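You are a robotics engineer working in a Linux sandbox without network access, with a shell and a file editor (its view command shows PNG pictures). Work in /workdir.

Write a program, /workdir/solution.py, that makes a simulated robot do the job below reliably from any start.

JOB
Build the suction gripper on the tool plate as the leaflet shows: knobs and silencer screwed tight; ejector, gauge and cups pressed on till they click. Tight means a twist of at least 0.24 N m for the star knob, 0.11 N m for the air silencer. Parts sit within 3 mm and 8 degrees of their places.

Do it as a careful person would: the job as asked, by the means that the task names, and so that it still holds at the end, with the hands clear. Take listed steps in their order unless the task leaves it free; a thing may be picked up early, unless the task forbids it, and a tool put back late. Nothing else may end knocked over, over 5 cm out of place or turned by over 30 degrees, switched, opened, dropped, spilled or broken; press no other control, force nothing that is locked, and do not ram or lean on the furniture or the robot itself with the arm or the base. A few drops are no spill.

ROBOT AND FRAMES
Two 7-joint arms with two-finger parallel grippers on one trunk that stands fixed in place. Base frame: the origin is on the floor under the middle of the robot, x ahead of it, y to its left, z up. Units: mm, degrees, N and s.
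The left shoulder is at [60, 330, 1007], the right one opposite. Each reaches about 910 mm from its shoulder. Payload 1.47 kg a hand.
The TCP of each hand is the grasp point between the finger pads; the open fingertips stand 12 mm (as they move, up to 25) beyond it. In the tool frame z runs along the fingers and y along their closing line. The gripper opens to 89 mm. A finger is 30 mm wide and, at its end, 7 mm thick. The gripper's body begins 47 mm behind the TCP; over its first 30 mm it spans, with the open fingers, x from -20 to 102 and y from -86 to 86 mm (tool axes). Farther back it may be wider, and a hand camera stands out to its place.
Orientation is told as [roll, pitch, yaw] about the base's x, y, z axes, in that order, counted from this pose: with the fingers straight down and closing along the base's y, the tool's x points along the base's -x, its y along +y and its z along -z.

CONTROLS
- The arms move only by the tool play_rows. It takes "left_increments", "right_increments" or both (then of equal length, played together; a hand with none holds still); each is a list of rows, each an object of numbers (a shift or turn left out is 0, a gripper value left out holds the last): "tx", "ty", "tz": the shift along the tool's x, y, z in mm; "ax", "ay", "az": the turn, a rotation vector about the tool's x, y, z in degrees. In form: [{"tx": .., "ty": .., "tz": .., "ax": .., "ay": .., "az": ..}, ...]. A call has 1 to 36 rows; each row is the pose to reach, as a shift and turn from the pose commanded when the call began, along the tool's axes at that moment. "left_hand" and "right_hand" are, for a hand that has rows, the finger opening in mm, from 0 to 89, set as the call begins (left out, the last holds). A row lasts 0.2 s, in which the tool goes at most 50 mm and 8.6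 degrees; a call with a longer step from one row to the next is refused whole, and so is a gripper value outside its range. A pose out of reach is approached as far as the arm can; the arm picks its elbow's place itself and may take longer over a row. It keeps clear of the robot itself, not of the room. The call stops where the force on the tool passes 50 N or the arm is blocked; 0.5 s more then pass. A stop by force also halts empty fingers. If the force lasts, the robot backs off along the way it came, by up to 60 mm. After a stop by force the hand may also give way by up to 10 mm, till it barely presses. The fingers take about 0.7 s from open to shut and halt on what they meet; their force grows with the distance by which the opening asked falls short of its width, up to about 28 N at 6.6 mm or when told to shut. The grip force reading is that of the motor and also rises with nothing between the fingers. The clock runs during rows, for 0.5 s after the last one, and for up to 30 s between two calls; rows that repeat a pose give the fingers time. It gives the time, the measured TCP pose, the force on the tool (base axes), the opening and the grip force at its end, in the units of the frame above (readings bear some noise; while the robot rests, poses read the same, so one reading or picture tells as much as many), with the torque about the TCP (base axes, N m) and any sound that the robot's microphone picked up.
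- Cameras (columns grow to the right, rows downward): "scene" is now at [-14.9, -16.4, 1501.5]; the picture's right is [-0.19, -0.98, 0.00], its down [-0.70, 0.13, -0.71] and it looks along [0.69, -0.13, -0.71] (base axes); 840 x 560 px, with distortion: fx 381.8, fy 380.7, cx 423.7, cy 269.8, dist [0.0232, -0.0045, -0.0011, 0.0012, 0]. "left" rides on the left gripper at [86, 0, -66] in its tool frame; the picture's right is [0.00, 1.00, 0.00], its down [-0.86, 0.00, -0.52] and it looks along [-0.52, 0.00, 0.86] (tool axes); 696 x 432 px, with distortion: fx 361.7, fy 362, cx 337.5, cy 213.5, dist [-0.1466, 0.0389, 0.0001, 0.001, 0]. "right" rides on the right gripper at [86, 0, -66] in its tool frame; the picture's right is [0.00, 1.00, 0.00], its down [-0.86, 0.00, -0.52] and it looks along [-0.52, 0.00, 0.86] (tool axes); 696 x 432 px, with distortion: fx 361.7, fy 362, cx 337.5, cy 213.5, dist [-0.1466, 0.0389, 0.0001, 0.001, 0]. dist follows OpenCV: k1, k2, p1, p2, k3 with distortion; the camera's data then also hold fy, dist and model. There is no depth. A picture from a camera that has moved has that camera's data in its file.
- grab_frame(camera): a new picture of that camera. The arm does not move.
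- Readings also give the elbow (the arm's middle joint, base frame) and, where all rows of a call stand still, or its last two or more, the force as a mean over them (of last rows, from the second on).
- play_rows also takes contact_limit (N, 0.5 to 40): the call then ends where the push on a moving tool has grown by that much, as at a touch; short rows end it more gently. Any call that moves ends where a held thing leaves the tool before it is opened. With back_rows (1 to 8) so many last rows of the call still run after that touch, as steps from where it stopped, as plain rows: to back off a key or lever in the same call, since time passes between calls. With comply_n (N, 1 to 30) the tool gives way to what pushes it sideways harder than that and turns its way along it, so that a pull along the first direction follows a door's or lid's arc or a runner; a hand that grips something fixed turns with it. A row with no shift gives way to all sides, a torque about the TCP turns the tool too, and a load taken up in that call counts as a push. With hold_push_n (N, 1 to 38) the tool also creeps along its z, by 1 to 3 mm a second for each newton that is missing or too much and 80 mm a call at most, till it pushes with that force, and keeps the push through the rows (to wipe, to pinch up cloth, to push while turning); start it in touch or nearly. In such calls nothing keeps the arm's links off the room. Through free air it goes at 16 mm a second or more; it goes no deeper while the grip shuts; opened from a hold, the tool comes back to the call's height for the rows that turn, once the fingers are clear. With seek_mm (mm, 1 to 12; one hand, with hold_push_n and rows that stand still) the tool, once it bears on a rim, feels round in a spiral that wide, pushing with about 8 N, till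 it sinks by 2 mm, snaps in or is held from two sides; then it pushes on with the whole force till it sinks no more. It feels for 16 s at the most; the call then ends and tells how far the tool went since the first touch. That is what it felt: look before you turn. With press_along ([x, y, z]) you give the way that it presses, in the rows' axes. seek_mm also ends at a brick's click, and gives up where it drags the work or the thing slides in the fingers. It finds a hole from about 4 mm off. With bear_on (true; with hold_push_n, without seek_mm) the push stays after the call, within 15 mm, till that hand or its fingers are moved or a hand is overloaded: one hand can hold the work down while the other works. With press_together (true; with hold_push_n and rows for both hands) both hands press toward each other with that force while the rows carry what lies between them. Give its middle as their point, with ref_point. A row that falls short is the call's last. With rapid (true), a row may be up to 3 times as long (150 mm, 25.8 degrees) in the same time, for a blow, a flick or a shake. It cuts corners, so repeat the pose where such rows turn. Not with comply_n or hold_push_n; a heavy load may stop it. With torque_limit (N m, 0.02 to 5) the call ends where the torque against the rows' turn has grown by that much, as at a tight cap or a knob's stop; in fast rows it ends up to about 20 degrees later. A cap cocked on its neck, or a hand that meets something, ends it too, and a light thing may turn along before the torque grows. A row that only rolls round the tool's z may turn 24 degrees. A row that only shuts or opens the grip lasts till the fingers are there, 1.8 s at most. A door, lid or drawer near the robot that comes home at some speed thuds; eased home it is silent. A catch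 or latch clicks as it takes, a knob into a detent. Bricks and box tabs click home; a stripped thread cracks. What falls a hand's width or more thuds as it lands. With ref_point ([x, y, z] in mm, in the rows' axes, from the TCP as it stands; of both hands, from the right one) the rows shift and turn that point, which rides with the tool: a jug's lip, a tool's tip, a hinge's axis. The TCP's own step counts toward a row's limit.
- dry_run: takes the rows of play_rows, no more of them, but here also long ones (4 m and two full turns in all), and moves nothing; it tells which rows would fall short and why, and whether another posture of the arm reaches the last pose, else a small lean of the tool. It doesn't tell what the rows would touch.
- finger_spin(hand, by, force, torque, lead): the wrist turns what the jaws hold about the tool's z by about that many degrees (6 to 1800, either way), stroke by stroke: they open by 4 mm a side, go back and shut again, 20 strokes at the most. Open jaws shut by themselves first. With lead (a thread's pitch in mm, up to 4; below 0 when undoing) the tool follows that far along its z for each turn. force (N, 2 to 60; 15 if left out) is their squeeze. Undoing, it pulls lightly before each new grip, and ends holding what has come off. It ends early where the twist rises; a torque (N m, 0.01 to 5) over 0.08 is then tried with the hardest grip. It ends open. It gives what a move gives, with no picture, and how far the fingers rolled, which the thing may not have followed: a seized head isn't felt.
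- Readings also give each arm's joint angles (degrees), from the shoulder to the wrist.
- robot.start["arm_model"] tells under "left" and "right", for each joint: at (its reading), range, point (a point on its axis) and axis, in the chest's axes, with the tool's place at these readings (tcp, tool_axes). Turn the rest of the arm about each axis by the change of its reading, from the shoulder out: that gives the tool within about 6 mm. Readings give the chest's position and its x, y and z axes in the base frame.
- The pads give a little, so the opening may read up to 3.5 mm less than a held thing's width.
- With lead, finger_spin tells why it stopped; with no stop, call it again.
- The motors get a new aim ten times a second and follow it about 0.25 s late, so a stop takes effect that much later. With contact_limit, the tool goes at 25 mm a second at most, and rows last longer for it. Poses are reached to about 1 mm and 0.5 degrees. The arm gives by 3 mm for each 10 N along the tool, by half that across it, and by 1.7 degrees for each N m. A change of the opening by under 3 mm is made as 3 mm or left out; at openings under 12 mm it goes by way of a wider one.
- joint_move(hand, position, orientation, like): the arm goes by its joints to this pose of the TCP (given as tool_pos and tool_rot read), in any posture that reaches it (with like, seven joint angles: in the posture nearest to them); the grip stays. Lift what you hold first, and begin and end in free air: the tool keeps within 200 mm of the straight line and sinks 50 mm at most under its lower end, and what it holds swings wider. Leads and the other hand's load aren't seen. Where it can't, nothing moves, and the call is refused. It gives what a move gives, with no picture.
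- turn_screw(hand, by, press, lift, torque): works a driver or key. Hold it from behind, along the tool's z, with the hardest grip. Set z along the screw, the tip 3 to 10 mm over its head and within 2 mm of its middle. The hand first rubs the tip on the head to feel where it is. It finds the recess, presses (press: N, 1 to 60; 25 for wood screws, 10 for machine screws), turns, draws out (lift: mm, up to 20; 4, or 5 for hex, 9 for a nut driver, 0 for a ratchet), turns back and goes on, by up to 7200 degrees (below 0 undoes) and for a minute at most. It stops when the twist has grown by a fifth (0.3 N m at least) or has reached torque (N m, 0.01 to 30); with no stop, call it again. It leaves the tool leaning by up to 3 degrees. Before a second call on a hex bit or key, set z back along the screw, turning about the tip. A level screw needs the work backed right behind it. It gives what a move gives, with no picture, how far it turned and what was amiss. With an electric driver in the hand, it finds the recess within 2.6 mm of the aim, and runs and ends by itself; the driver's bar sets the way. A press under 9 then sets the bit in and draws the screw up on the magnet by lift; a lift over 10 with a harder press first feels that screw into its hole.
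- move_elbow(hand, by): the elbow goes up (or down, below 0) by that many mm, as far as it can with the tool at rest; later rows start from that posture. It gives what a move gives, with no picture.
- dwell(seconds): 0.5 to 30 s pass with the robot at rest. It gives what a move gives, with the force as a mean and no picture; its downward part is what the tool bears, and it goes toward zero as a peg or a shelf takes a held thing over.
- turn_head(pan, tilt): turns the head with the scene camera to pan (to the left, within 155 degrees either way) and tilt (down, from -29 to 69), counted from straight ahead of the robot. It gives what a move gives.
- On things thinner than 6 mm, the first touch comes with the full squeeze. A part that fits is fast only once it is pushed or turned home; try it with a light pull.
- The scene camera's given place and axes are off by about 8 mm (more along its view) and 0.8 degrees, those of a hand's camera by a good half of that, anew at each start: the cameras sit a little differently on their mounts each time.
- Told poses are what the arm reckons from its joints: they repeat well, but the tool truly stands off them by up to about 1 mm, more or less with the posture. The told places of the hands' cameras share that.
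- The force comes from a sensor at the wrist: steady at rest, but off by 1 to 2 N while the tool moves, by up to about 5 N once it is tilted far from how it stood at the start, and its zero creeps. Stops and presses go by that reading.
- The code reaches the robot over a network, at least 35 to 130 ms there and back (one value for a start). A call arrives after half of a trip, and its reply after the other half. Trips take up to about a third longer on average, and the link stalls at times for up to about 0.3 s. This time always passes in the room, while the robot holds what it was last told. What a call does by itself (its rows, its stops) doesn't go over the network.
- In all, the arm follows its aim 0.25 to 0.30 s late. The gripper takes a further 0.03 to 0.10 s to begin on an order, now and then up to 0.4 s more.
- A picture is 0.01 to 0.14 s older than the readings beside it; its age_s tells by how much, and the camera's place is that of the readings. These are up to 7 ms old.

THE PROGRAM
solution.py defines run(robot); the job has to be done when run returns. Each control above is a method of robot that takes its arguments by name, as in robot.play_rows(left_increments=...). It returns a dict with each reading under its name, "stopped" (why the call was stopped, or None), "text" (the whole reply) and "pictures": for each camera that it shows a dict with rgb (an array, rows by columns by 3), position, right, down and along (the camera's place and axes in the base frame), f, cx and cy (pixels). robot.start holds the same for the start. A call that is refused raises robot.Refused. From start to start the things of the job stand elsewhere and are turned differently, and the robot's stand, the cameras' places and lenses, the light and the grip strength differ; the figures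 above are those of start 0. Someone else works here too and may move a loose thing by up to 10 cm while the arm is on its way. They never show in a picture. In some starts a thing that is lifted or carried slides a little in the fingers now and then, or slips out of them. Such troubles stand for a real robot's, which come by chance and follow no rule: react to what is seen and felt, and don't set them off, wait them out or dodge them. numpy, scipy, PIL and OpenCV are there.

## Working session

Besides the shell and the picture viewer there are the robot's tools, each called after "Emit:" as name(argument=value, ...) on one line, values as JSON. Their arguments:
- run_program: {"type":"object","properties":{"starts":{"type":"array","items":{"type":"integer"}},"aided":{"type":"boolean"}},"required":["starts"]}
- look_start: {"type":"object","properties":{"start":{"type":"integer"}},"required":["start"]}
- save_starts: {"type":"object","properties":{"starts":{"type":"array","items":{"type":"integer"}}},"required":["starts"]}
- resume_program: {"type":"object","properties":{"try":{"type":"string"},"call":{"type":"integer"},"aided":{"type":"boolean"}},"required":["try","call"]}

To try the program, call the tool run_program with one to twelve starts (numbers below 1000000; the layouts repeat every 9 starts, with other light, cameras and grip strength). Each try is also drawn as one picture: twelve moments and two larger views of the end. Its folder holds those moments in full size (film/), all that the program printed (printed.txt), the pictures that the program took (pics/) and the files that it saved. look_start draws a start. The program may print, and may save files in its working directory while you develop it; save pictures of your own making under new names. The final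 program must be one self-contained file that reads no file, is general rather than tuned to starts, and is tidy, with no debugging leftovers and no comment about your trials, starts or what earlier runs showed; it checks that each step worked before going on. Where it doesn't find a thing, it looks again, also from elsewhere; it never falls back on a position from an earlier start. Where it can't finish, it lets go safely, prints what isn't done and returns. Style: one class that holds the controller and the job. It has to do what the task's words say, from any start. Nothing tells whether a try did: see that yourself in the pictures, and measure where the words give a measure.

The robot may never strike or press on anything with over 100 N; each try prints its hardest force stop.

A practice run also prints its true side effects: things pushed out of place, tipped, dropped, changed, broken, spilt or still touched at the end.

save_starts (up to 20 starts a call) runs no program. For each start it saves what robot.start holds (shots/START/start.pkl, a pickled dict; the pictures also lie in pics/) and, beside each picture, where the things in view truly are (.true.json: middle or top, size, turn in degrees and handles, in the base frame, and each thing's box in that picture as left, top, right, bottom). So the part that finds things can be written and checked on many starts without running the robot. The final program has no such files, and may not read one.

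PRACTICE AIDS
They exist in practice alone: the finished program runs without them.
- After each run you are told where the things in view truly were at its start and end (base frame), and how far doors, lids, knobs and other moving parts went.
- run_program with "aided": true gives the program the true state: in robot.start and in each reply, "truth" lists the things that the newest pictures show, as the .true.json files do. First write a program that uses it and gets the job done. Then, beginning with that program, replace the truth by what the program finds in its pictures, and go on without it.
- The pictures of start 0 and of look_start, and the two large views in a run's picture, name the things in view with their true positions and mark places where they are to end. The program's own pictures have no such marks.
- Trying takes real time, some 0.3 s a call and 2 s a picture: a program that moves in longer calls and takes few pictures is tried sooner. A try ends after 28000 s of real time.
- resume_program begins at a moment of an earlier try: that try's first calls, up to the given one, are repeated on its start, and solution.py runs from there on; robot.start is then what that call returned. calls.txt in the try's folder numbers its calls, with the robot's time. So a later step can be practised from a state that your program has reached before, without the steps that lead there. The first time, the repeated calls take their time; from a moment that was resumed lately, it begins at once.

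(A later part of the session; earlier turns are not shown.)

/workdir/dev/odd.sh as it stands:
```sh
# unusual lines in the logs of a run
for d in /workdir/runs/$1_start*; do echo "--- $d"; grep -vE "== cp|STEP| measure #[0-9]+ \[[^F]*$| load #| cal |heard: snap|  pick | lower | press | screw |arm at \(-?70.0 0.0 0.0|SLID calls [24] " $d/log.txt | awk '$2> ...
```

Emit:
run_program(starts=[82,84,85,86,87,88,89,90,91,92,93,94])

```text
start 82: the program ran to its end; ended at 1587 s after 891 calls; force stops 0; side effects: none; picture: runs/038_start82/film.png
truly, at the start (base frame, mm): cup arm middle [674.0, 128.0, 778.0], turned -29.0 degrees; guide bush middle [638.0, -148.0, 748.0], turned 60.0 degrees; coil spring middle [638.0, -204.0, 753.0], turned 57.0 degrees; guide bush middle [525.0, -154.0, 748.0], turned 55.0 degrees; coil spring middle [629.0, -289.0, 753.0], turned 124.0 degrees; cup arm middle [791.0, 247.0, 778.0], turned -3.0 degrees; guide bush middle [555.0, -216.0, 748.0], turned 66.0 degrees; coil spring middle [582.0, -286.0, 753.0], turned 59.0 degrees; guide bush middle [673.0, -405.0, 748.0], turned 111.0 degrees; coil spring middle [649.0, -334.0, 753.0], turned 53.0 degrees; star knob middle [578.0, 243.0, 751.0], turned 89.0 degrees; suction cup middle [717.0, -162.0, 760.0], turned 63.0 degrees; suction cup middle [735.0, -250.0, 760.0], turned 101.0 degrees; star knob middle [568.0, 319.0, 751.0], turned 109.0 degrees; suction cup middle [800.0, -220.0, 760.0], turned 90.0 degrees; suction cup middle [734.0, -355.0, 760.0], turned 100.0 degrees
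truly, at the end (base frame, mm): cup arm middle [780.0, -20.0, 823.0], turned -90.0 degrees; guide bush middle [640.0, -117.0, 814.0], turned 1.0 degrees; coil spring middle [780.0, 78.0, 835.0], turned 75.0 degrees; guide bush middle [779.0, 77.0, 814.0], turned 66.0 degrees; coil spring middle [780.0, -117.0, 835.0], turned 145.0 degrees; cup arm middle [640.0, -20.0, 823.0], turned -90.0 degrees; guide bush middle [781.0, -117.0, 814.0], turned 66.0 degrees; coil spring middle [640.0, -117.0, 835.0], turned 79.0 degrees; guide bush middle [639.0, 77.0, 814.0], turned 113.0 degrees; coil spring middle [639.0, 77.0, 835.0], turned 81.0 degrees; star knob middle [780.0, -20.0, 812.0], turned 84.0 degrees; suction cup middle [641.0, -117.0, 868.0], turned 23.0 degrees; suction cup middle [640.0, 77.0, 868.0], turned 121.0 degrees; star knob middle [640.0, -20.0, 812.0], turned 75.0 degrees; suction cup middle [780.0, 77.0, 868.0], turned 110.0 degrees; suction cup middle [781.0, -117.0, 868.0], turned 120.0 degrees
The suction gripper is built.

start 84: the program ran to its end; ended at 1620 s after 976 calls; force stops 0; side effects: none; picture: runs/038_start84/film.png
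truly, at the start (base frame, mm): cup arm middle [702.0, 125.0, 778.0], turned 12.0 degrees; guide bush middle [535.0, -188.0, 748.0], turned 98.0 degrees; coil spring middle [676.0, -184.0, 753.0], turned 75.0 degrees; guide bush middle [588.0, -189.0, 748.0], turned 64.0 degrees; coil spring middle [532.0, -236.0, 753.0], turned 113.0 degrees; cup arm middle [736.0, 249.0, 778.0], turned 9.0 degrees; guide bush middle [513.0, -282.0, 748.0], turned 71.0 degrees; coil spring middle [564.0, -301.0, 753.0], turned 117.0 degrees; guide bush middle [678.0, -453.0, 748.0], turned 68.0 degrees; coil spring middle [519.0, -382.0, 753.0], turned 54.0 degrees; star knob middle [544.0, 235.0, 751.0], turned 56.0 degrees; suction cup middle [735.0, -236.0, 760.0], turned 92.0 degrees; suction cup middle [704.0, -334.0, 760.0], turned 87.0 degrees; star knob middle [564.0, 421.0, 751.0], turned 114.0 degrees; suction cup middle [738.0, -155.0, 760.0], turned 64.0 degrees; suction cup middle [787.0, -345.0, 760.0], turned 97.0 degrees
truly, at the end (base frame, mm): cup arm middle [780.0, -20.0, 823.0], turned -90.0 degrees; guide bush middle [640.0, -117.0, 814.0], turned 108.0 degrees; coil spring middle [641.0, -116.0, 835.0], turned 55.0 degrees; guide bush middle [640.0, 77.0, 814.0], turned 94.0 degrees; coil spring middle [779.0, 78.0, 835.0], turned 133.0 degrees; cup arm middle [640.0, -20.0, 823.0], turned -90.0 degrees; guide bush middle [780.0, -117.0, 814.0], turned 86.0 degrees; coil spring middle [780.0, -117.0, 835.0], turned 137.0 degrees; guide bush middle [780.0, 77.0, 814.0], turned 107.0 degrees; coil spring middle [640.0, 78.0, 835.0], turned 95.0 degrees; star knob middle [640.0, -20.0, 812.0], turned 45.0 degrees; suction cup middle [640.0, -117.0, 868.0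], turned 100.0 degrees; suction cup middle [780.0, 77.0, 868.0], turned 111.0 degrees; star knob middle [780.0, -20.0, 812.0], turned 107.0 degrees; suction cup middle [640.0, 77.0, 868.0], turned 113.0 degrees; suction cup middle [780.0, -117.0, 868.0], turned 121.0 degrees
Trouble: a part slipped out of the fingers.
The suction gripper is built.

start 85: the program ran to its end; ended at 1675 s after 988 calls; force stops 0; side effects: none; picture: runs/038_start85/film.png
truly, at the start (base frame, mm): cup arm middle [732.0, 144.0, 778.0], turned -4.0 degrees; guide bush middle [625.0, -95.0, 748.0], turned 120.0 degrees; coil spring middle [621.0, -211.0, 753.0], turned 121.0 degrees; guide bush middle [593.0, -146.0, 748.0], turned 100.0 degrees; coil spring middle [555.0, -143.0, 753.0], turned 67.0 degrees; cup arm middle [828.0, 246.0, 778.0], turned 5.0 degrees; guide bush middle [512.0, -328.0, 748.0], turned 95.0 degrees; coil spring middle [648.0, -319.0, 753.0], turned 74.0 degrees; guide bush middle [597.0, -286.0, 748.0], turned 106.0 degrees; coil spring middle [599.0, -353.0, 753.0], turned 64.0 degrees; star knob middle [594.0, 269.0, 751.0], turned 121.0 degrees; suction cup middle [698.0, -154.0, 760.0], turned 94.0 degrees; suction cup middle [697.0, -255.0, 760.0], turned 80.0 degrees; star knob middle [521.0, 332.0, 751.0], turned 87.0 degrees; suction cup middle [786.0, -200.0, 760.0], turned 91.0 degrees; suction cup middle [740.0, -359.0, 760.0], turned 77.0 degrees
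truly, at the end (base frame, mm): cup arm middle [780.0, -20.0, 823.0], turned -90.0 degrees; guide bush middle [781.0, -117.0, 814.0], turned 99.0 degrees; coil spring middle [641.0, 76.0, 835.0], turned 139.0 degrees; guide bush middle [641.0, -117.0, 814.0], turned 121.0 degrees; coil spring middle [780.0, 78.0, 835.0], turned 77.0 degrees; cup arm middle [640.0, -20.0, 823.0], turned -90.0 degrees; guide bush middle [780.0, 78.0, 814.0], turned 125.0 degrees; coil spring middle [780.0, -116.0, 835.0], turned 84.0 degrees; guide bush middle [640.0, 77.0, 814.0], turned 112.0 degrees; coil spring middle [640.0, -117.0, 835.0], turned 85.0 degrees; star knob middle [780.0, -20.0, 812.0], turned 104.0 degrees; suction cup middle [640.0, -117.0, 868.0], turned 44.0 degrees; suction cup middle [780.0, -117.0, 868.0], turned 89.0 degrees; star knob middle [640.0, -20.0, 812.0], turned 47.0 degrees; suction cup middle [640.0, 77.0, 868.0], turned 62.0 degrees; suction cup middle [779.0, 77.0, 868.0], turned 107.0 degrees
Trouble: a part slipped out of the fingers.
Trouble: a part slipped out of the fingers.
The suction gripper is built.

start 86: the program ran to its end; ended at 1627 s after 950 calls; force stops 0; side effects: none; picture: runs/038_start86/film.png
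truly, at the start (base frame, mm): cup arm middle [674.0, 141.0, 778.0], turned 17.0 degrees; guide bush middle [585.0, -191.0, 748.0], turned 103.0 degrees; coil spring middle [563.0, -114.0, 753.0], turned 82.0 degrees; guide bush middle [573.0, -273.0, 748.0], turned 56.0 degrees; coil spring middle [743.0, -263.0, 753.0], turned 54.0 degrees; cup arm middle [681.0, 245.0, 778.0], turned -4.0 degrees; guide bush middle [530.0, -284.0, 748.0], turned 58.0 degrees; coil spring middle [629.0, -267.0, 753.0], turned 100.0 degrees; guide bush middle [571.0, -378.0, 748.0], turned 96.0 degrees; coil spring middle [631.0, -429.0, 753.0], turned 93.0 degrees; star knob middle [544.0, 335.0, 751.0], turned 95.0 degrees; suction cup middle [712.0, -161.0, 760.0], turned 108.0 degrees; suction cup middle [690.0, -347.0, 760.0], turned 93.0 degrees; star knob middle [576.0, 396.0, 751.0], turned 74.0 degrees; suction cup middle [817.0, -121.0, 760.0], turned 107.0 degrees; suction cup middle [765.0, -359.0, 760.0], turned 61.0 degrees
truly, at the end (base frame, mm): cup arm middle [780.0, -19.0, 823.0], turned -90.0 degrees; guide bush middle [641.0, -117.0, 814.0], turned 113.0 degrees; coil spring middle [781.0, -116.0, 835.0], turned 82.0 degrees; guide bush middle [780.0, 78.0, 814.0], turned 76.0 degrees; coil spring middle [640.0, -116.0, 835.0], turned 64.0 degrees; cup arm middle [640.0, -20.0, 823.0], turned -90.0 degrees; guide bush middle [781.0, -116.0, 814.0], turned 68.0 degrees; coil spring middle [640.0, 77.0, 835.0], turned 110.0 degrees; guide bush middle [640.0, 77.0, 814.0], turned 145.0 degrees; coil spring middle [780.0, 78.0, 835.0], turned 133.0 degrees; star knob middle [780.0, -20.0, 812.0], turned 84.0 degrees; suction cup middle [640.0, -117.0,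 868.0], turned 68.0 degrees; suction cup middle [780.0, 78.0, 868.0], turned 123.0 degrees; star knob middle [640.0, -20.0, 812.0], turned 46.0 degrees; suction cup middle [781.0, -116.0, 868.0], turned 97.0 degrees; suction cup middle [640.0, 77.0, 868.0], turned 100.0 degrees
Trouble: a part slipped out of the fingers.
The suction gripper is built.

start 87: the program ran to its end; ended at 1755 s after 1066 calls; force stops 0; side effects: none; picture: runs/038_start87/film.png
truly, at the start (base frame, mm): cup arm middle [638.0, 132.0, 778.0], turned -10.0 degrees; guide bush middle [599.0, -76.0, 748.0], turned 63.0 degrees; coil spring middle [531.0, -65.0, 753.0], turned 50.0 degrees; guide bush middle [653.0, -142.0, 748.0], turned 79.0 degrees; coil spring middle [549.0, -166.0, 753.0], turned 88.0 degrees; cup arm middle [731.0, 219.0, 778.0], turned 1.0 degrees; guide bush middle [584.0, -204.0, 748.0], turned 116.0 degrees; coil spring middle [702.0, -203.0, 753.0], turned 84.0 degrees; guide bush middle [539.0, -372.0, 748.0], turned 72.0 degrees; coil spring middle [555.0, -278.0, 753.0], turned 118.0 degrees; star knob middle [533.0, 296.0, 751.0], turned 118.0 degrees; suction cup middle [715.0, -147.0, 760.0], turned 103.0 degrees; suction cup middle [701.0, -258.0, 760.0], turned 90.0 degrees; star knob middle [716.0, 285.0, 751.0], turned 77.0 degrees; suction cup middle [804.0, -239.0, 760.0], turned 107.0 degrees; suction cup middle [743.0, -343.0, 760.0], turned 70.0 degrees
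truly, at the end (base frame, mm): cup arm middle [780.0, -20.0, 823.0], turned -90.0 degrees; guide bush middle [641.0, 77.0, 814.0], turned 93.0 degrees; coil spring middle [781.0, 78.0, 835.0], turned 50.0 degrees; guide bush middle [640.0, -117.0, 814.0], turned 0.0 degrees; coil spring middle [780.0, -117.0, 835.0], turned 88.0 degrees; cup arm middle [640.0, -20.0, 823.0], turned -90.0 degrees; guide bush middle [780.0, -117.0, 814.0], turned 106.0 degrees; coil spring middle [639.0, -116.0, 835.0], turned 114.0 degrees; guide bush middle [781.0, 77.0, 814.0], turned 111.0 degrees; coil spring middle [641.0, 77.0, 835.0], turned 137.0 degrees; star knob middle [640.0, -20.0, 812.0], turned 99.0 degrees; suction cup middle [775.0, -177.0, 762.0], turned 66.0 degrees; suction cup middle [780.0, 77.0, 868.0], turned 110.0 degrees; star knob middle [780.0, -20.0, 812.0], turned 56.0 degrees; suction cup middle [640.0, 77.0, 868.0], turned 127.0 degrees; suction cup middle [781.0, -116.0, 872.0], turned 105.0 degrees
Stopped: no cup was found that could be picked up. Not put on: 1 x cup

start 88: the program ran to its end; ended at 1580 s after 920 calls; force stops 0; side effects: none; picture: runs/038_start88/film.png
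truly, at the start (base frame, mm): cup arm middle [719.0, 122.0, 778.0], turned 18.0 degrees; guide bush middle [638.0, -168.0, 748.0], turned 74.0 degrees; coil spring middle [725.0, -136.0, 753.0], turned 92.0 degrees; guide bush middle [570.0, -157.0, 748.0], turned 74.0 degrees; coil spring middle [602.0, -255.0, 753.0], turned 76.0 degrees; cup arm middle [696.0, 241.0, 778.0], turned 2.0 degrees; guide bush middle [525.0, -281.0, 748.0], turned 100.0 degrees; coil spring middle [575.0, -205.0, 753.0], turned 118.0 degrees; guide bush middle [561.0, -352.0, 748.0], turned 80.0 degrees; coil spring middle [568.0, -310.0, 753.0], turned 59.0 degrees; star knob middle [598.0, 329.0, 751.0], turned 74.0 degrees; suction cup middle [705.0, -203.0, 760.0], turned 91.0 degrees; suction cup middle [687.0, -273.0, 760.0], turned 80.0 degrees; star knob middle [584.0, 390.0, 751.0], turned 106.0 degrees; suction cup middle [773.0, -221.0, 760.0], turned 92.0 degrees; suction cup middle [701.0, -368.0, 760.0], turned 116.0 degrees
truly, at the end (base frame, mm): cup arm middle [780.0, -20.0, 823.0], turned -90.0 degrees; guide bush middle [641.0, -117.0, 814.0], turned 54.0 degrees; coil spring middle [641.0, -117.0, 835.0], turned 52.0 degrees; guide bush middle [640.0, 77.0, 814.0], turned 64.0 degrees; coil spring middle [779.0, 78.0, 835.0], turned 97.0 degrees; cup arm middle [640.0, -20.0, 823.0], turned -90.0 degrees; guide bush middle [780.0, 77.0, 814.0], turned 120.0 degrees; coil spring middle [640.0, 78.0, 835.0], turned 138.0 degrees; guide bush middle [781.0, -117.0, 814.0], turned 91.0 degrees; coil spring middle [781.0, -116.0, 835.0], turned 79.0 degrees; star knob middle [640.0, -20.0, 812.0], turned 47.0 degrees; suction cup middle [640.0, -117.0, 868.0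], turned 92.0 degrees; suction cup middle [640.0, 77.0, 868.0], turned 120.0 degrees; star knob middle [780.0, -20.0, 812.0], turned 84.0 degrees; suction cup middle [779.0, 77.0, 868.0], turned 111.0 degrees; suction cup middle [781.0, -117.0, 868.0], turned 137.0 degrees
The suction gripper is built.

start 89: the program ran to its end; ended at 1636 s after 930 calls; force stops 0; side effects: none; picture: runs/038_start89/film.png
truly, at the start (base frame, mm): cup arm middle [686.0, 136.0, 778.0], turned 16.0 degrees; guide bush middle [543.0, -136.0, 748.0], turned 80.0 degrees; coil spring middle [643.0, -145.0, 753.0], turned 80.0 degrees; guide bush middle [558.0, -273.0, 748.0], turned 108.0 degrees; coil spring middle [522.0, -223.0, 753.0], turned 57.0 degrees; cup arm middle [701.0, 243.0, 778.0], turned 2.0 degrees; guide bush middle [520.0, -269.0, 748.0], turned 82.0 degrees; coil spring middle [648.0, -326.0, 753.0], turned 86.0 degrees; guide bush middle [686.0, -364.0, 748.0], turned 101.0 degrees; coil spring middle [564.0, -337.0, 753.0], turned 75.0 degrees; star knob middle [525.0, 259.0, 751.0], turned 69.0 degrees; suction cup middle [744.0, -144.0, 760.0], turned 82.0 degrees; suction cup middle [584.0, -196.0, 760.0], turned 78.0 degrees; star knob middle [580.0, 396.0, 751.0], turned 84.0 degrees; suction cup middle [690.0, -251.0, 760.0], turned 108.0 degrees; suction cup middle [785.0, -309.0, 760.0], turned 56.0 degrees
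truly, at the end (base frame, mm): cup arm middle [780.0, -20.0, 823.0], turned -90.0 degrees; guide bush middle [781.0, 77.0, 814.0], turned 89.0 degrees; coil spring middle [640.0, -116.0, 835.0], turned 31.0 degrees; guide bush middle [641.0, 77.0, 814.0], turned 129.0 degrees; coil spring middle [640.0, 77.0, 835.0], turned 77.0 degrees; cup arm middle [640.0, -20.0, 823.0], turned -90.0 degrees; guide bush middle [640.0, -117.0, 814.0], turned 92.0 degrees; coil spring middle [780.0, 78.0, 835.0], turned 106.0 degrees; guide bush middle [780.0, -117.0, 814.0], turned 141.0 degrees; coil spring middle [780.0, -116.0, 835.0], turned 95.0 degrees; star knob middle [640.0, -20.0, 812.0], turned 46.0 degrees; suction cup middle [640.0, -117.0, 868.0], turned 81.0 degrees; suction cup middle [640.0, 77.0, 868.0], turned 109.0 degrees; star knob middle [780.0, -20.0, 812.0], turned 53.0 degrees; suction cup middle [780.0, -117.0, 868.0], turned 119.0 degrees; suction cup middle [780.0, 77.0, 868.0], turned 86.0 degrees
The suction gripper is built.

start 90: the program ran to its end; ended at 1580 s after 910 calls; force stops 0; side effects: none; picture: runs/038_start90/film.png
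truly, at the start (base frame, mm): cup arm middle [673.0, 124.0, 778.0], turned 30.0 degrees; guide bush middle [611.0, -167.0, 748.0], turned 86.0 degrees; coil spring middle [611.0, -103.0, 753.0], turned 106.0 degrees; guide bush middle [550.0, -178.0, 748.0], turned 103.0 degrees; coil spring middle [530.0, -226.0, 753.0], turned 95.0 degrees; cup arm middle [750.0, 246.0, 778.0], turned -3.0 degrees; guide bush middle [530.0, -300.0, 748.0], turned 67.0 degrees; coil spring middle [656.0, -265.0, 753.0], turned 64.0 degrees; guide bush middle [550.0, -356.0, 748.0], turned 119.0 degrees; coil spring middle [749.0, -297.0, 753.0], turned 80.0 degrees; star knob middle [532.0, 306.0, 751.0], turned 61.0 degrees; suction cup middle [739.0, -249.0, 760.0], turned 88.0 degrees; suction cup middle [587.0, -254.0, 760.0], turned 85.0 degrees; star knob middle [544.0, 389.0, 751.0], turned 120.0 degrees; suction cup middle [700.0, -155.0, 760.0], turned 114.0 degrees; suction cup middle [719.0, -365.0, 760.0], turned 117.0 degrees
truly, at the end (base frame, mm): cup arm middle [780.0, -19.0, 823.0], turned -90.0 degrees; guide bush middle [640.0, -117.0, 814.0], turned 66.0 degrees; coil spring middle [640.0, 78.0, 835.0], turned 107.0 degrees; guide bush middle [640.0, 77.0, 814.0], turned 152.0 degrees; coil spring middle [779.0, 78.0, 835.0], turned 126.0 degrees; cup arm middle [640.0, -20.0, 823.0], turned -90.0 degrees; guide bush middle [781.0, -116.0, 814.0], turned 87.0 degrees; coil spring middle [781.0, -116.0, 835.0], turned 74.0 degrees; guide bush middle [780.0, 78.0, 814.0], turned 149.0 degrees; coil spring middle [641.0, -116.0, 835.0], turned 10.0 degrees; star knob middle [640.0, -20.0, 812.0], turned 21.0 degrees; suction cup middle [640.0, 77.0,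 868.0], turned 119.0 degrees; suction cup middle [779.0, 78.0, 868.0], turned 106.0 degrees; star knob middle [780.0, -20.0, 812.0], turned 78.0 degrees; suction cup middle [640.0, -117.0, 868.0], turned 64.0 degrees; suction cup middle [781.0, -116.0, 868.0], turned 139.0 degrees
The suction gripper is built.

start 91: the program ran to its end; ended at 1587 s after 933 calls; force stops 0; side effects: none; picture: runs/038_start91/film.png
truly, at the start (base frame, mm): cup arm middle [674.0, 128.0, 778.0], turned -29.0 degrees; guide bush middle [638.0, -148.0, 748.0], turned 60.0 degrees; coil spring middle [638.0, -204.0, 753.0], turned 57.0 degrees; guide bush middle [525.0, -154.0, 748.0], turned 55.0 degrees; coil spring middle [629.0, -289.0, 753.0], turned 124.0 degrees; cup arm middle [791.0, 247.0, 778.0], turned -3.0 degrees; guide bush middle [555.0, -216.0, 748.0], turned 66.0 degrees; coil spring middle [582.0, -286.0, 753.0], turned 59.0 degrees; guide bush middle [673.0, -405.0, 748.0], turned 111.0 degrees; coil spring middle [649.0, -334.0, 753.0], turned 53.0 degrees; star knob middle [578.0, 243.0, 751.0], turned 89.0 degrees; suction cup middle [717.0, -162.0, 760.0], turned 63.0 degrees; suction cup middle [735.0, -250.0, 760.0], turned 101.0 degrees; star knob middle [568.0, 319.0, 751.0], turned 109.0 degrees; suction cup middle [800.0, -220.0, 760.0], turned 90.0 degrees; suction cup middle [734.0, -355.0, 760.0], turned 100.0 degrees
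truly, at the end (base frame, mm): cup arm middle [780.0, -20.0, 823.0], turned -90.0 degrees; guide bush middle [641.0, -117.0, 814.0], turned 0.0 degrees; coil spring middle [780.0, 78.0, 835.0], turned 77.0 degrees; guide bush middle [780.0, 78.0, 814.0], turned 65.0 degrees; coil spring middle [781.0, -117.0, 835.0], turned 135.0 degrees; cup arm middle [640.0, -20.0, 823.0], turned -90.0 degrees; guide bush middle [781.0, -117.0, 814.0], turned 76.0 degrees; coil spring middle [641.0, -117.0, 835.0], turned 79.0 degrees; guide bush middle [640.0, 77.0, 814.0], turned 151.0 degrees; coil spring middle [640.0, 78.0, 835.0], turned 83.0 degrees; star knob middle [780.0, -20.0, 812.0], turned 77.0 degrees; suction cup middle [640.0, -117.0, 868.0], turned 23.0 degrees; suction cup middle [640.0, 77.0, 868.0], turned 135.0 degrees; star knob middle [640.0, -20.0, 812.0], turned 79.0 degrees; suction cup middle [780.0, 77.0, 868.0], turned 109.0 degrees; suction cup middle [780.0, -117.0, 868.0], turned 121.0 degrees
The suction gripper is built.

start 92: the program ran to its end; ended at 1582 s after 912 calls; force stops 0; side effects: none; picture: runs/038_start92/film.png
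truly, at the start (base frame, mm): cup arm middle [671.0, 156.0, 778.0], turned 14.0 degrees; guide bush middle [527.0, -222.0, 748.0], turned 58.0 degrees; coil spring middle [693.0, -228.0, 753.0], turned 82.0 degrees; guide bush middle [694.0, -169.0, 748.0], turned 74.0 degrees; coil spring middle [623.0, -261.0, 753.0], turned 111.0 degrees; cup arm middle [666.0, 237.0, 778.0], turned 2.0 degrees; guide bush middle [571.0, -281.0, 748.0], turned 111.0 degrees; coil spring middle [522.0, -304.0, 753.0], turned 69.0 degrees; guide bush middle [578.0, -388.0, 748.0], turned 58.0 degrees; coil spring middle [753.0, -376.0, 753.0], turned 102.0 degrees; star knob middle [626.0, 320.0, 751.0], turned 74.0 degrees; suction cup middle [591.0, -127.0, 760.0], turned 127.0 degrees; suction cup middle [730.0, -290.0, 760.0], turned 100.0 degrees; star knob middle [542.0, 355.0, 751.0], turned 79.0 degrees; suction cup middle [780.0, -210.0, 760.0], turned 112.0 degrees; suction cup middle [824.0, -325.0, 760.0], turned 72.0 degrees
truly, at the end (base frame, mm): cup arm middle [780.0, -19.0, 823.0], turned -90.0 degrees; guide bush middle [781.0, 78.0, 814.0], turned 78.0 degrees; coil spring middle [781.0, 77.0, 835.0], turned 103.0 degrees; guide bush middle [640.0, -117.0, 814.0], turned 34.0 degrees; coil spring middle [779.0, -116.0, 835.0], turned 125.0 degrees; cup arm middle [640.0, -20.0, 823.0], turned -90.0 degrees; guide bush middle [640.0, 77.0, 814.0], turned 141.0 degrees; coil spring middle [640.0, 77.0, 835.0], turned 89.0 degrees; guide bush middle [780.0, -116.0, 814.0], turned 92.0 degrees; coil spring middle [640.0, -117.0, 835.0], turned 125.0 degrees; star knob middle [640.0, -20.0, 812.0], turned 47.0 degrees; suction cup middle [640.0, 77.0, 868.0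], turned 157.0 degrees; suction cup middle [780.0, -116.0, 868.0], turned 120.0 degrees; star knob middle [780.0, -20.0, 812.0], turned 52.0 degrees; suction cup middle [640.0, -117.0, 868.0], turned 73.0 degrees; suction cup middle [780.0, 78.0, 868.0], turned 104.0 degrees
The suction gripper is built.

start 93: the program ran to its end; ended at 1671 s after 984 calls; force stops 0; side effects: none; picture: runs/038_start93/film.png
truly, at the start (base frame, mm): cup arm middle [702.0, 125.0, 778.0], turned 12.0 degrees; guide bush middle [535.0, -188.0, 748.0], turned 98.0 degrees; coil spring middle [676.0, -184.0, 753.0], turned 75.0 degrees; guide bush middle [588.0, -189.0, 748.0], turned 64.0 degrees; coil spring middle [532.0, -236.0, 753.0], turned 113.0 degrees; cup arm middle [736.0, 249.0, 778.0], turned 9.0 degrees; guide bush middle [513.0, -282.0, 748.0], turned 71.0 degrees; coil spring middle [564.0, -301.0, 753.0], turned 117.0 degrees; guide bush middle [678.0, -453.0, 748.0], turned 68.0 degrees; coil spring middle [519.0, -382.0, 753.0], turned 54.0 degrees; star knob middle [544.0, 235.0, 751.0], turned 56.0 degrees; suction cup middle [735.0, -236.0, 760.0], turned 92.0 degrees; suction cup middle [704.0, -334.0, 760.0], turned 87.0 degrees; star knob middle [564.0, 421.0, 751.0], turned 114.0 degrees; suction cup middle [738.0, -155.0, 760.0], turned 64.0 degrees; suction cup middle [787.0, -345.0, 760.0], turned 97.0 degrees
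truly, at the end (base frame, mm): cup arm middle [780.0, -19.0, 823.0], turned -90.0 degrees; guide bush middle [641.0, -117.0, 814.0], turned 109.0 degrees; coil spring middle [640.0, -117.0, 835.0], turned 65.0 degrees; guide bush middle [639.0, 77.0, 814.0], turned 85.0 degrees; coil spring middle [780.0, 78.0, 835.0], turned 123.0 degrees; cup arm middle [640.0, -20.0, 823.0], turned -90.0 degrees; guide bush middle [780.0, -116.0, 814.0], turned 82.0 degrees; coil spring middle [780.0, -116.0, 835.0], turned 128.0 degrees; guide bush middle [781.0, 78.0, 814.0], turned 107.0 degrees; coil spring middle [639.0, 77.0, 835.0], turned 95.0 degrees; star knob middle [640.0, -20.0, 812.0], turned 47.0 degrees; suction cup middle [641.0, -117.0, 868.0], turned 101.0 degrees; suction cup middle [780.0, 78.0, 868.0], turned 117.0 degrees; star knob middle [780.0, -20.0, 812.0], turned 77.0 degrees; suction cup middle [639.0, 77.0, 868.0], turned 73.0 degrees; suction cup middle [780.0, -116.0, 868.0], turned 117.0 degrees
Trouble: a part slipped out of the fingers.
The suction gripper is built.

start 94: the program ran to its end; ended at 1556 s after 932 calls; force stops 0; side effects: none; picture: runs/038_start94/film.png
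truly, at the start (base frame, mm): cup arm middle [732.0, 144.0, 778.0], turned -4.0 degrees; guide bush middle [625.0, -95.0, 748.0], turned 120.0 degrees; coil spring middle [621.0, -211.0, 753.0], turned 121.0 degrees; guide bush middle [593.0, -146.0, 748.0], turned 100.0 degrees; coil spring middle [555.0, -143.0, 753.0], turned 67.0 degrees; cup arm middle [828.0, 246.0, 778.0], turned 5.0 degrees; guide bush middle [512.0, -328.0, 748.0], turned 95.0 degrees; coil spring middle [648.0, -318.0, 753.0], turned 74.0 degrees; guide bush middle [597.0, -285.0, 748.0], turned 106.0 degrees; coil spring middle [599.0, -352.0, 753.0], turned 65.0 degrees; star knob middle [594.0, 269.0, 751.0], turned 121.0 degrees; suction cup middle [698.0, -154.0, 760.0], turned 94.0 degrees; suction cup middle [697.0, -255.0, 760.0], turned 80.0 degrees; star knob middle [521.0, 332.0, 751.0], turned 87.0 degrees; suction cup middle [786.0, -200.0, 760.0], turned 91.0 degrees; suction cup middle [740.0, -358.0, 760.0], turned 77.0 degrees
truly, at the end (base frame, mm): cup arm middle [780.0, -20.0, 823.0], turned -90.0 degrees; guide bush middle [780.0, -116.0, 814.0], turned 59.0 degrees; coil spring middle [640.0, 78.0, 835.0], turned 138.0 degrees; guide bush middle [640.0, -116.0, 814.0], turned 121.0 degrees; coil spring middle [780.0, 77.0, 835.0], turned 77.0 degrees; cup arm middle [640.0, -19.0, 823.0], turned -90.0 degrees; guide bush middle [780.0, 78.0, 814.0], turned 125.0 degrees; coil spring middle [780.0, -116.0, 835.0], turned 94.0 degrees; guide bush middle [640.0, 78.0, 814.0], turned 146.0 degrees; coil spring middle [640.0, -116.0, 835.0], turned 84.0 degrees; star knob middle [780.0, -20.0, 812.0], turned 107.0 degrees; suction cup middle [780.0, 77.0, 868.0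], turned 124.0 degrees; suction cup middle [640.0, 78.0, 868.0], turned 110.0 degrees; star knob middle [640.0, -20.0, 812.0], turned 47.0 degrees; suction cup middle [640.0, -116.0, 868.0], turned 51.0 degrees; suction cup middle [780.0, -117.0, 868.0], turned 98.0 degrees
The suction gripper is built.
```

```bash
cd /workdir; ls; ls runs | tail -15; ls runs/038_start87; cat runs/038_start87/printed.txt | tail -20
```

```text
dev
pics
runs
shots
solution.py
src
src_v0
src_v1
src_v2
src_v3
src_v4
src_v5
start0
036_start82
036_start83
037_start82
038_start82
038_start84
038_start85
038_start86
038_start87
038_start88
038_start89
038_start90
038_start91
038_start92
038_start93
038_start94
calls.txt
cp.pkl
film
film.png
hist.pkl
log.txt
pics
printed.txt
shots.pkl
solution.py
Stopped: no cup was found that could be picked up. Not put on: 1 x cup
```

```bash
cd /workdir; wc -l src/*; grep -n "== cp" runs/038_start87/log.txt; sh dev/odd.sh 038 | grep -vE "route: tried|SWING.*by run|FAILED hd|SWING.*by work|felt after|grasp True|set down|SHIFT cup|is built|MISPRED" | cut -c1-220 | head -80
```

```text
  307 src/a_head.py
  297 src/b_motion.py
  361 src/c_vision.py
  267 src/d_plan.py
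  126 src/e_find.py
  181 src/f_carry.py
  259 src/g_join.py
    4 src/z_run.py
 1802 total
12:  44    63 == cp 0 real 77 cpu 8
21:  84   118 == cp 1 real 130 cpu 11
37: 157   218 == cp 2 real 236 cpu 18
47: 187   265 == cp 3 real 288 cpu 22
55: 316   556 == cp 4 real 527 cpu 23
63: 444   847 == cp 5 real 739 cpu 25
71: 527  1027 == cp 6 real 879 cpu 25
80: 565  1076 == cp 7 real 933 cpu 26
89: 593  1122 == cp 8 real 988 cpu 29
97: 616  1159 == cp 9 real 1028 cpu 31
106: 642  1199 == cp 10 real 1075 cpu 32
113: 668  1234 == cp 11 real 1121 cpu 34
120: 693  1265 == cp 12 real 1158 cpu 35
128: 718  1303 == cp 13 real 1198 cpu 36
135: 743  1337 == cp 14 real 1239 cpu 37
142: 768  1370 == cp 15 real 1276 cpu 39
151: 806  1417 == cp 16 real 1346 cpu 40
160: 847  1467 == cp 17 real 1422 cpu 41
169: 884  1515 == cp 18 real 1491 cpu 42
--- /workdir/runs/038_start82
  42    61   notice #15 1.8s +silencer[738 329] +gauge[750 413] +arm[674 128] +arm[793 247] +ejector[672 368] missing {'knob': 2}
  45    65   notice #16 1.9s +knob[570 320] +knob[578 243] missing {}
 891  1587 END real 1574 cpu 36
--- /workdir/runs/038_start84
  46    64   notice #16 1.9s +knob[564 422] +ejector[703 393] missing {}
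 111   156   notice #23 0.2s +cup[ 559 -493] missing {}
 213   307    ! ['stopped in row 12 (left hand): the held thing left the tool; the commanded pose is now the measured one'] [639.6 251.5 794.2] by travel travel
Trouble: a part slipped out of the fingers.
 218   312   notice #40 2.3s +knob[625 293] missing {}
 487   909   notice #50 0.1s +silencer[837 404] -silencer[764 338] missing {}
 488   911   PICK FAILED None 33.9
 976  1620 END real 1601 cpu 38
--- /workdir/runs/038_start85
  43    62   notice #15 1.7s +knob[522 331] +knob[594 268] missing {}
  90   130   SHIFT bush (626.8 -96.9 739.6 y0 t0) right hd 60 tilt 45 room 3.5 slant #21
 112   168   notice #23 0.2s +bush[ 541 -471] missing {}
 655  1233    ! ['stopped in row 5 (right hand): the held thing left the tool; the commanded pose is now the measured one'] [ 597.2 -239.9  809. ] by travel travel
Trouble: a part slipped out of the fingers.
 660  1238   notice #64 0.2s +bush[ 593 -281] missing {}
 676  1258    ! ['stopped in row 4 (right hand): the held thing left the tool; the commanded pose is now the measured one'] [ 591.6 -246.9  809.6] by travel travel
Trouble: a part slipped out of the fingers.
 681  1263   notice #68 0.2s +bush[ 580 -286] missing {}
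 988  1675 END real 1682 cpu 46
--- /workdir/runs/038_start86
  44    63   notice #15 1.9s +knob[577 397] missing {}
 110   159   notice #22 0.2s +cup[ 540 -489] missing {}
 128   183    ! ['stopped in row 7 (left hand): the held thing left the tool; the commanded pose is now the measured one'] [664.6  95.  828.7] by travel travel
Trouble: a part slipped out of the fingers.
 133   188   notice #26 3.2s +arm[672 128] missing {}
 950  1626 END real 1624 cpu 44
--- /workdir/runs/038_start87
  96   133   notice #21 0.1s -cup[ 715 -147] missing {'cup': 1}
  97   134   PICK FAILED None 54.0
 100   136   notice #22 0.6s +cup[ 775 -177]t87 missing {}
 896  1533    grasp False gap 85.7
 897  1534   PICK FAILED None 85.7
 899  1536    ! ['heard: pop'] [ 760.9 -180.4  920.7] by travel travel
 912  1551    grasp False gap 85.7
 913  1552   PICK FAILED None 85.7
 928  1569    grasp False gap 85.7
 929  1570   PICK FAILED None 85.7
 943  1584    grasp False gap 85.7
 944  1586   PICK FAILED None 85.7
 957  1601    grasp False gap 85.7
 958  1602   PICK FAILED None 85.7
 960  1603    ! ['heard: pop'] [ 760.5 -180.9  920.8] by travel travel
 970  1616    grasp False gap 85.7
 971  1617   PICK FAILED None 85.7
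1061  1748    grasp False gap 85.7
1062  1749   PICK FAILED None 85.7
Stopped: no cup was found that could be picked up. Not put on: 1 x cup
1066  1755 END real 1777 cpu 77
--- /workdir/runs/038_start88
  44    64   notice #15 1.9s +knob[584 390] missing {}
 576  1120    grasp False gap 28.0
 577  1121   PICK FAILED None 28.0
 581  1125   notice #55 0.3s +bush[ 600 -154] -bush[ 570 -158] missing {}
 920  1580 END real 1566 cpu 40
--- /workdir/runs/038_start89
  41    61   notice #14 1.8s +knob[521 257] +knob[575 398] missing {}
 109   160   notice #22 0.2s +cup[ 540 -453] missing {}
 930  1636 END real 1643 cpu 39
--- /workdir/runs/038_start90
 910  1580 END real 1544 cpu 45
--- /workdir/runs/038_start91
  44    64   notice #16 1.7s +silencer[736 329] +gauge[748 413] +arm[674 127] +arm[791 247] +ejector[670 368] missing {'knob': 2}
  47    68   notice #17 1.9s +knob[568 320] +knob[577 243] missing {}
 933  1587 END real 1588 cpu 39
--- /workdir/runs/038_start92
 912  1582 END real 1610 cpu 35
--- /workdir/runs/038_start93
  43    62   notice #15 1.8s +knob[544 235] missing {'ejector': 1, 'knob': 1}
  46    67   notice #16 2.1s +knob[565 422] +ejector[704 393] missing {}
  62    90    ! ['stopped in row 8 (left hand): the held thing left the tool; the commanded pose is now the measured one'] [703.9 299.3 814.8] by travel travel
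Trouble: a part slipped out of the fingers.
  67    97   notice #20 2.2s +ejector[707 352] missing {}
 134   196   notice #27 0.2s +cup[ 540 -488] missing {}
 577  1128    grasp False gap 43.5
 578  1129   PICK FAILED None 43.5
```

```bash
cd /workdir; sed -n 18,40p runs/038_start87/log.txt | cut -c1-240; echo ...; sed -n 135,260p runs/038_start87/log.txt | cut -c1-240
```

```text
  67    97      lower [ 0.5 -0.2  1.2] F [0.2 0.5 0.1] gap 28.1
  73   104    ! ['heard: snap'] [709.7 -13.1 822.2] by push push
  82   115    press 6/1.1 9/1.1 14/1.0 17/0.8 21/0.8 24/-0.2 rise -0.2
  84   118 == cp 1 real 130 cpu 11
  84   118 STEP 1 arm [70.  0.  0.]
  89   126   SHIFT cup (714.9 -146.8 740.4 y0 t0) right hd 30 tilt 30 room 12.2  #20
  96   133   notice #21 0.1s -cup[ 715 -147] missing {'cup': 1}
  97   134   PICK FAILED None 54.0
 100   136   notice #22 0.6s +cup[ 775 -177]t87 missing {}
 105   144   pick arm (638.2 132.1 740.4 y170 t0) left hd -10 tilt 25 room 17.9  #23
 116   159    load #25 [-0.1 -0.2  0. ] bias -0.8 sup 1.00/149 gap 30.1 
 119   164    load #26 [-0.1  0.  -0. ] bias -0.8 sup 1.00/149 gap 30.1 
 119   164    measure #26 [ 0.  -0.2  0. ] 0.1  hd -90
 125   173      lower [-0.3  0.3  0. ] F [ 0.6  0.2 -2.6] gap 30.1
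 130   179    arm at (-70.0 0.0 0.0 y-90 t0) #27 (-69.8 -0.7 -0.5 y-90 t0) 0.97
 133   183    measure #28 [-0.2 -0.1  0. ] 0.0  hd -25
 140   191    measure #29 [-0.5  0.   0. ] -0.2  hd 25
 150   208      lower [-0.1  0.4  0.2] [ 0.6 -0.4 -0.1] F [-1.1 -0.2  1.5] gap 7.9
 157   218    arm at (70.0 0.0 0.0 y-90 t0) #30 (70.2 -0.2 0.1 y-90 t0) 0.97
 157   218 == cp 2 real 236 cpu 18
 157   218 STEP 2 arm [-70.   0.   0.]
 160   223   pick arm (731.0 219.5 740.4 y1 t0) left hd 1 tilt 25 room 13.6  #31
 171   236    load #33 [-0.1 -0.3  0. ] bias -0.9 sup 1.00/152 gap 30.1 
...
 743  1337 == cp 14 real 1239 cpu 37
 743  1337 STEP 14 spring [-70. -97.  37.]
 746  1342   pick spring (702.4 -203.5 740.4 y0 t0) right hd -10 tilt 35 room 4.9  #80
 757  1354    load #82 [ 0.  -0.4  0. ] bias 0.0 sup 0.94/34 gap 16.7 
 760  1357    load #83 [ 0.  -0.1  0. ] bias 0.0 sup 0.91/35 gap 16.7 
 760  1357    measure #83 [-0.8  0.3  0. ] -0.2  hd 20
 766  1367      lower [0.5 0.3 0. ] F [-1.2 -0.1  3.2] gap 16.7
 768  1370 == cp 15 real 1276 cpu 39
 768  1370 STEP 15 cup [70. 97. 63.]
 771  1373   pick cup (701.7 -258.0 740.4 y0 t0) right hd 10 tilt 40 room 26.7  #84
 781  1383    load #86 [-0.1  0.3  0. ] bias 1.5 sup 0.68/88 gap 37.3 
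 784  1389    load #87 [-0.1  0.1  0. ] bias 1.5 sup 0.62/87 gap 37.3 
 784  1389    measure #87 [-0.1  0.2  0. ] -0.0  hd 30
 790  1396      lower [ 0.1 -0.1 10.4] F [-0.9  1.3  0.4] gap 37.3
 798  1407    ! ['heard: snap'] [776.4  74.9 889.4] by push push
 804  1414    press 4/10.4 6/10.3 10/10.4 12/10.3 15/10.2 17/10.1 20/9.8 13/-1.0 rise -1.1
 806  1417 == cp 16 real 1346 cpu 40
 806  1417 STEP 16 cup [ 70. -97.  63.]
 809  1421   pick cup (743.7 -342.8 740.4 y0 t0) right hd 0 tilt 40 room 40.1  #88
 820  1433    load #90 [-0.  0. -0.] bias 1.5 sup 0.58/88 gap 37.6 
 823  1437    load #91 [0. 0. 0.] bias 1.5 sup 0.57/89 gap 37.6 
 823  1437    measure #91 [-0.3 -0.   0. ] -0.1  hd 20
 829  1445      lower [-0.1  0.4 10.2] F [-2.   1.  -0.4] gap 37.6
 837  1455    ! ['heard: snap'] [ 775.3 -118.2  890.2] by push push
 845  1465    press 4/10.1 7/10.1 2/0.9 6/0.8 8/0.9 12/0.9 15/0.8 18/-0.3 rise -0.2
 847  1467 == cp 17 real 1422 cpu 41
 847  1467 STEP 17 cup [-70.  97.  63.]
 850  1470   pick cup (804.5 -238.9 740.4 y0 t0) right hd 20 tilt 40 room 10.2  #92
 859  1480    load #94 [0.4 0.1 0. ] bias 1.4 sup 0.76/87 gap 37.3 
 862  1486    load #95 [-0.3 -0.5  0. ] bias 1.4 sup 1.00/100 gap 43.6 
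 862  1486    measure #95 [-0.   0.6  0. ] -0.0  hd 40
 868  1494      lower [ 0.6 -0.1  0.9] F [-3.2 -0.5  3.5] gap 43.9
 873  1500    ! ['heard: snap'] [636.6  73.9 889.5] by push push
 882  1511    press 8/0.8 12/0.8 15/0.7 19/0.5 22/-0.2 rise -0.3
 884  1515 == cp 18 real 1491 cpu 42
 884  1515 STEP 18 cup [-70. -97.  63.]
 885  1515    route: tried 15 dry 1 strain 2.1 2.1s [ 33  27   3 104  12  10 -16] -> [ -2  41  18 112   4 -42 -15] 
 887  1522   SHIFT cup (792.1 -186.1 762.2 y-117 t87) right hd 13 tilt 70 room 0.0  #96
 888  1522    route: tried 15 dry 1 strain 3.2 1.9s [ -2  41  19 112   5 -42 -15] -> [ -1  56  17 106   2 -50 -16] 
 894  1531      felt after 13.6 of 45.0 F [-3.4  0.6 -0.8]
 896  1533    grasp False gap 85.7
 897  1534   PICK FAILED None 85.7
 899  1536    ! ['heard: pop'] [ 760.9 -180.4  920.7] by travel travel
 901  1538   SHIFT cup (792.3 -185.8 762.2 y-116 t87) right hd 14 tilt 70 room 0.0  #98
 902  1538    route: tried 15 dry 1 strain 3.2 1.8s [  0  36  15 111   9 -27 -15] -> [ -1  56  17 106   0 -50 -15] 
 910  1549      felt after 15.2 of 45.0 F [-2.1  1.5 -1.1]
 912  1551    grasp False gap 85.7
 913  1552   PICK FAILED None 85.7
 917  1556   SHIFT cup (792.0 -186.0 762.2 y-117 t87) right hd 13 tilt 70 room 0.1  #100
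 918  1556    route: tried 15 dry 1 strain 3.2 1.9s [ -2  41  18 112   3 -42 -14] -> [  0  56  16 106   2 -50 -15] 
 926  1567      felt after 11.6 of 45.0 F [-2.7  0.5 -0.9]
 928  1569    grasp False gap 85.7
 929  1570   PICK FAILED None 85.7
 933  1574   SHIFT cup (792.3 -186.2 762.2 y-116 t87) right hd 14 tilt 60 room -0.3  #102
 935  1577    ! ['heard: snap'] [ 760.8 -181.3  826.1] by travel travel
 941  1582      felt after 10.2 of 45.0 F [-1.9  2.1 -0.9]
 943  1584    grasp False gap 85.7
 944  1586   PICK FAILED None 85.7
 948  1589   SHIFT cup (791.9 -186.1 762.2 y-117 t87) right hd 13 tilt 70 room 0.1  #104
 949  1589    route: tried 15 dry 1 strain 3.2 1.8s [ -1  41  16 112   2 -42 -12] -> [  1  56  14 106   2 -50 -13] 
 955  1599      felt after 13.1 of 45.0 F [-2.2  1.  -0.9]
 957  1601    grasp False gap 85.7
 958  1602   PICK FAILED None 85.7
 960  1603    ! ['heard: pop'] [ 760.5 -180.9  920.8] by travel travel
 962  1605   SHIFT cup (791.9 -186.3 762.2 y-117 t87) right hd 13 tilt 70 room -0.1  #106
 963  1605    route: tried 15 dry 1 strain 3.2 1.9s [  0  41  15 112   2 -42 -12] -> [  2  55  14 106   1 -50 -12] 
 968  1614      felt after 14.9 of 45.0 F [-3.1  0.5 -0.8]
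 970  1616    grasp False gap 85.7
 971  1617   PICK FAILED None 85.7
1015  1667    route: tried 8 dry 1 strain 2.0 0.8s [ -42   43   47  102   40   37 -108] -> [113  42 -65 145  38 -18  26] 
1018  1674    route: tried 2 dry 1 strain 1.5 0.2s [111  41 -63 144  43 -19  21] -> [  23   38  -25   93   95   43 -110] 
1035  1699    route: tried 20 dry 1 strain 2.0 0.4s [ 65 -52 -70 137 -68  46  33] -> [ 112  -51 -100   97  -67   47   28] 
1038  1702    route: tried 25 dry 1 strain 2.1 2.1s [ 111  -51 -100   97  -67   47   28] -> [121 -93 -93 101 -59  42 -44] 
1041  1708    route: tried 25 dry 1 strain 4.2 3.4s [120 -93 -93 102 -59  41 -44] -> [ 147  -65  -92  137 -127   87  112] 
1044  1717    route: tried 5 dry 1 strain 2.5 0.5s [ 147  -68  -91  137 -128   90  110] -> [131 -85 -99  93 -82  26  -4] 
1049  1725    route: tried 25 dry 1 strain 2.4 2.4s [ 28 -16 -30 137 -14  27   7] -> [ 24  41 -16 112  -4 -42  13] 
1052  1736   SHIFT cup (792.1 -186.0 762.2 y-117 t87) right hd 13 tilt 70 room 0.2  #131
1053  1736    route: tried 15 dry 1 strain 3.3 1.8s [ 22  41 -13 112  -4 -42  11] -> [ 20  55 -12 106  -3 -51  12] 
1059  1746      felt after 13.7 of 45.0 F [-2.8  0.8 -0.5]
1061  1748    grasp False gap 85.7
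1062  1749   PICK FAILED None 85.7
Stopped: no cup was found that could be picked up. Not put on: 1 x cup
1066  1755 END real 1777 cpu 77
```

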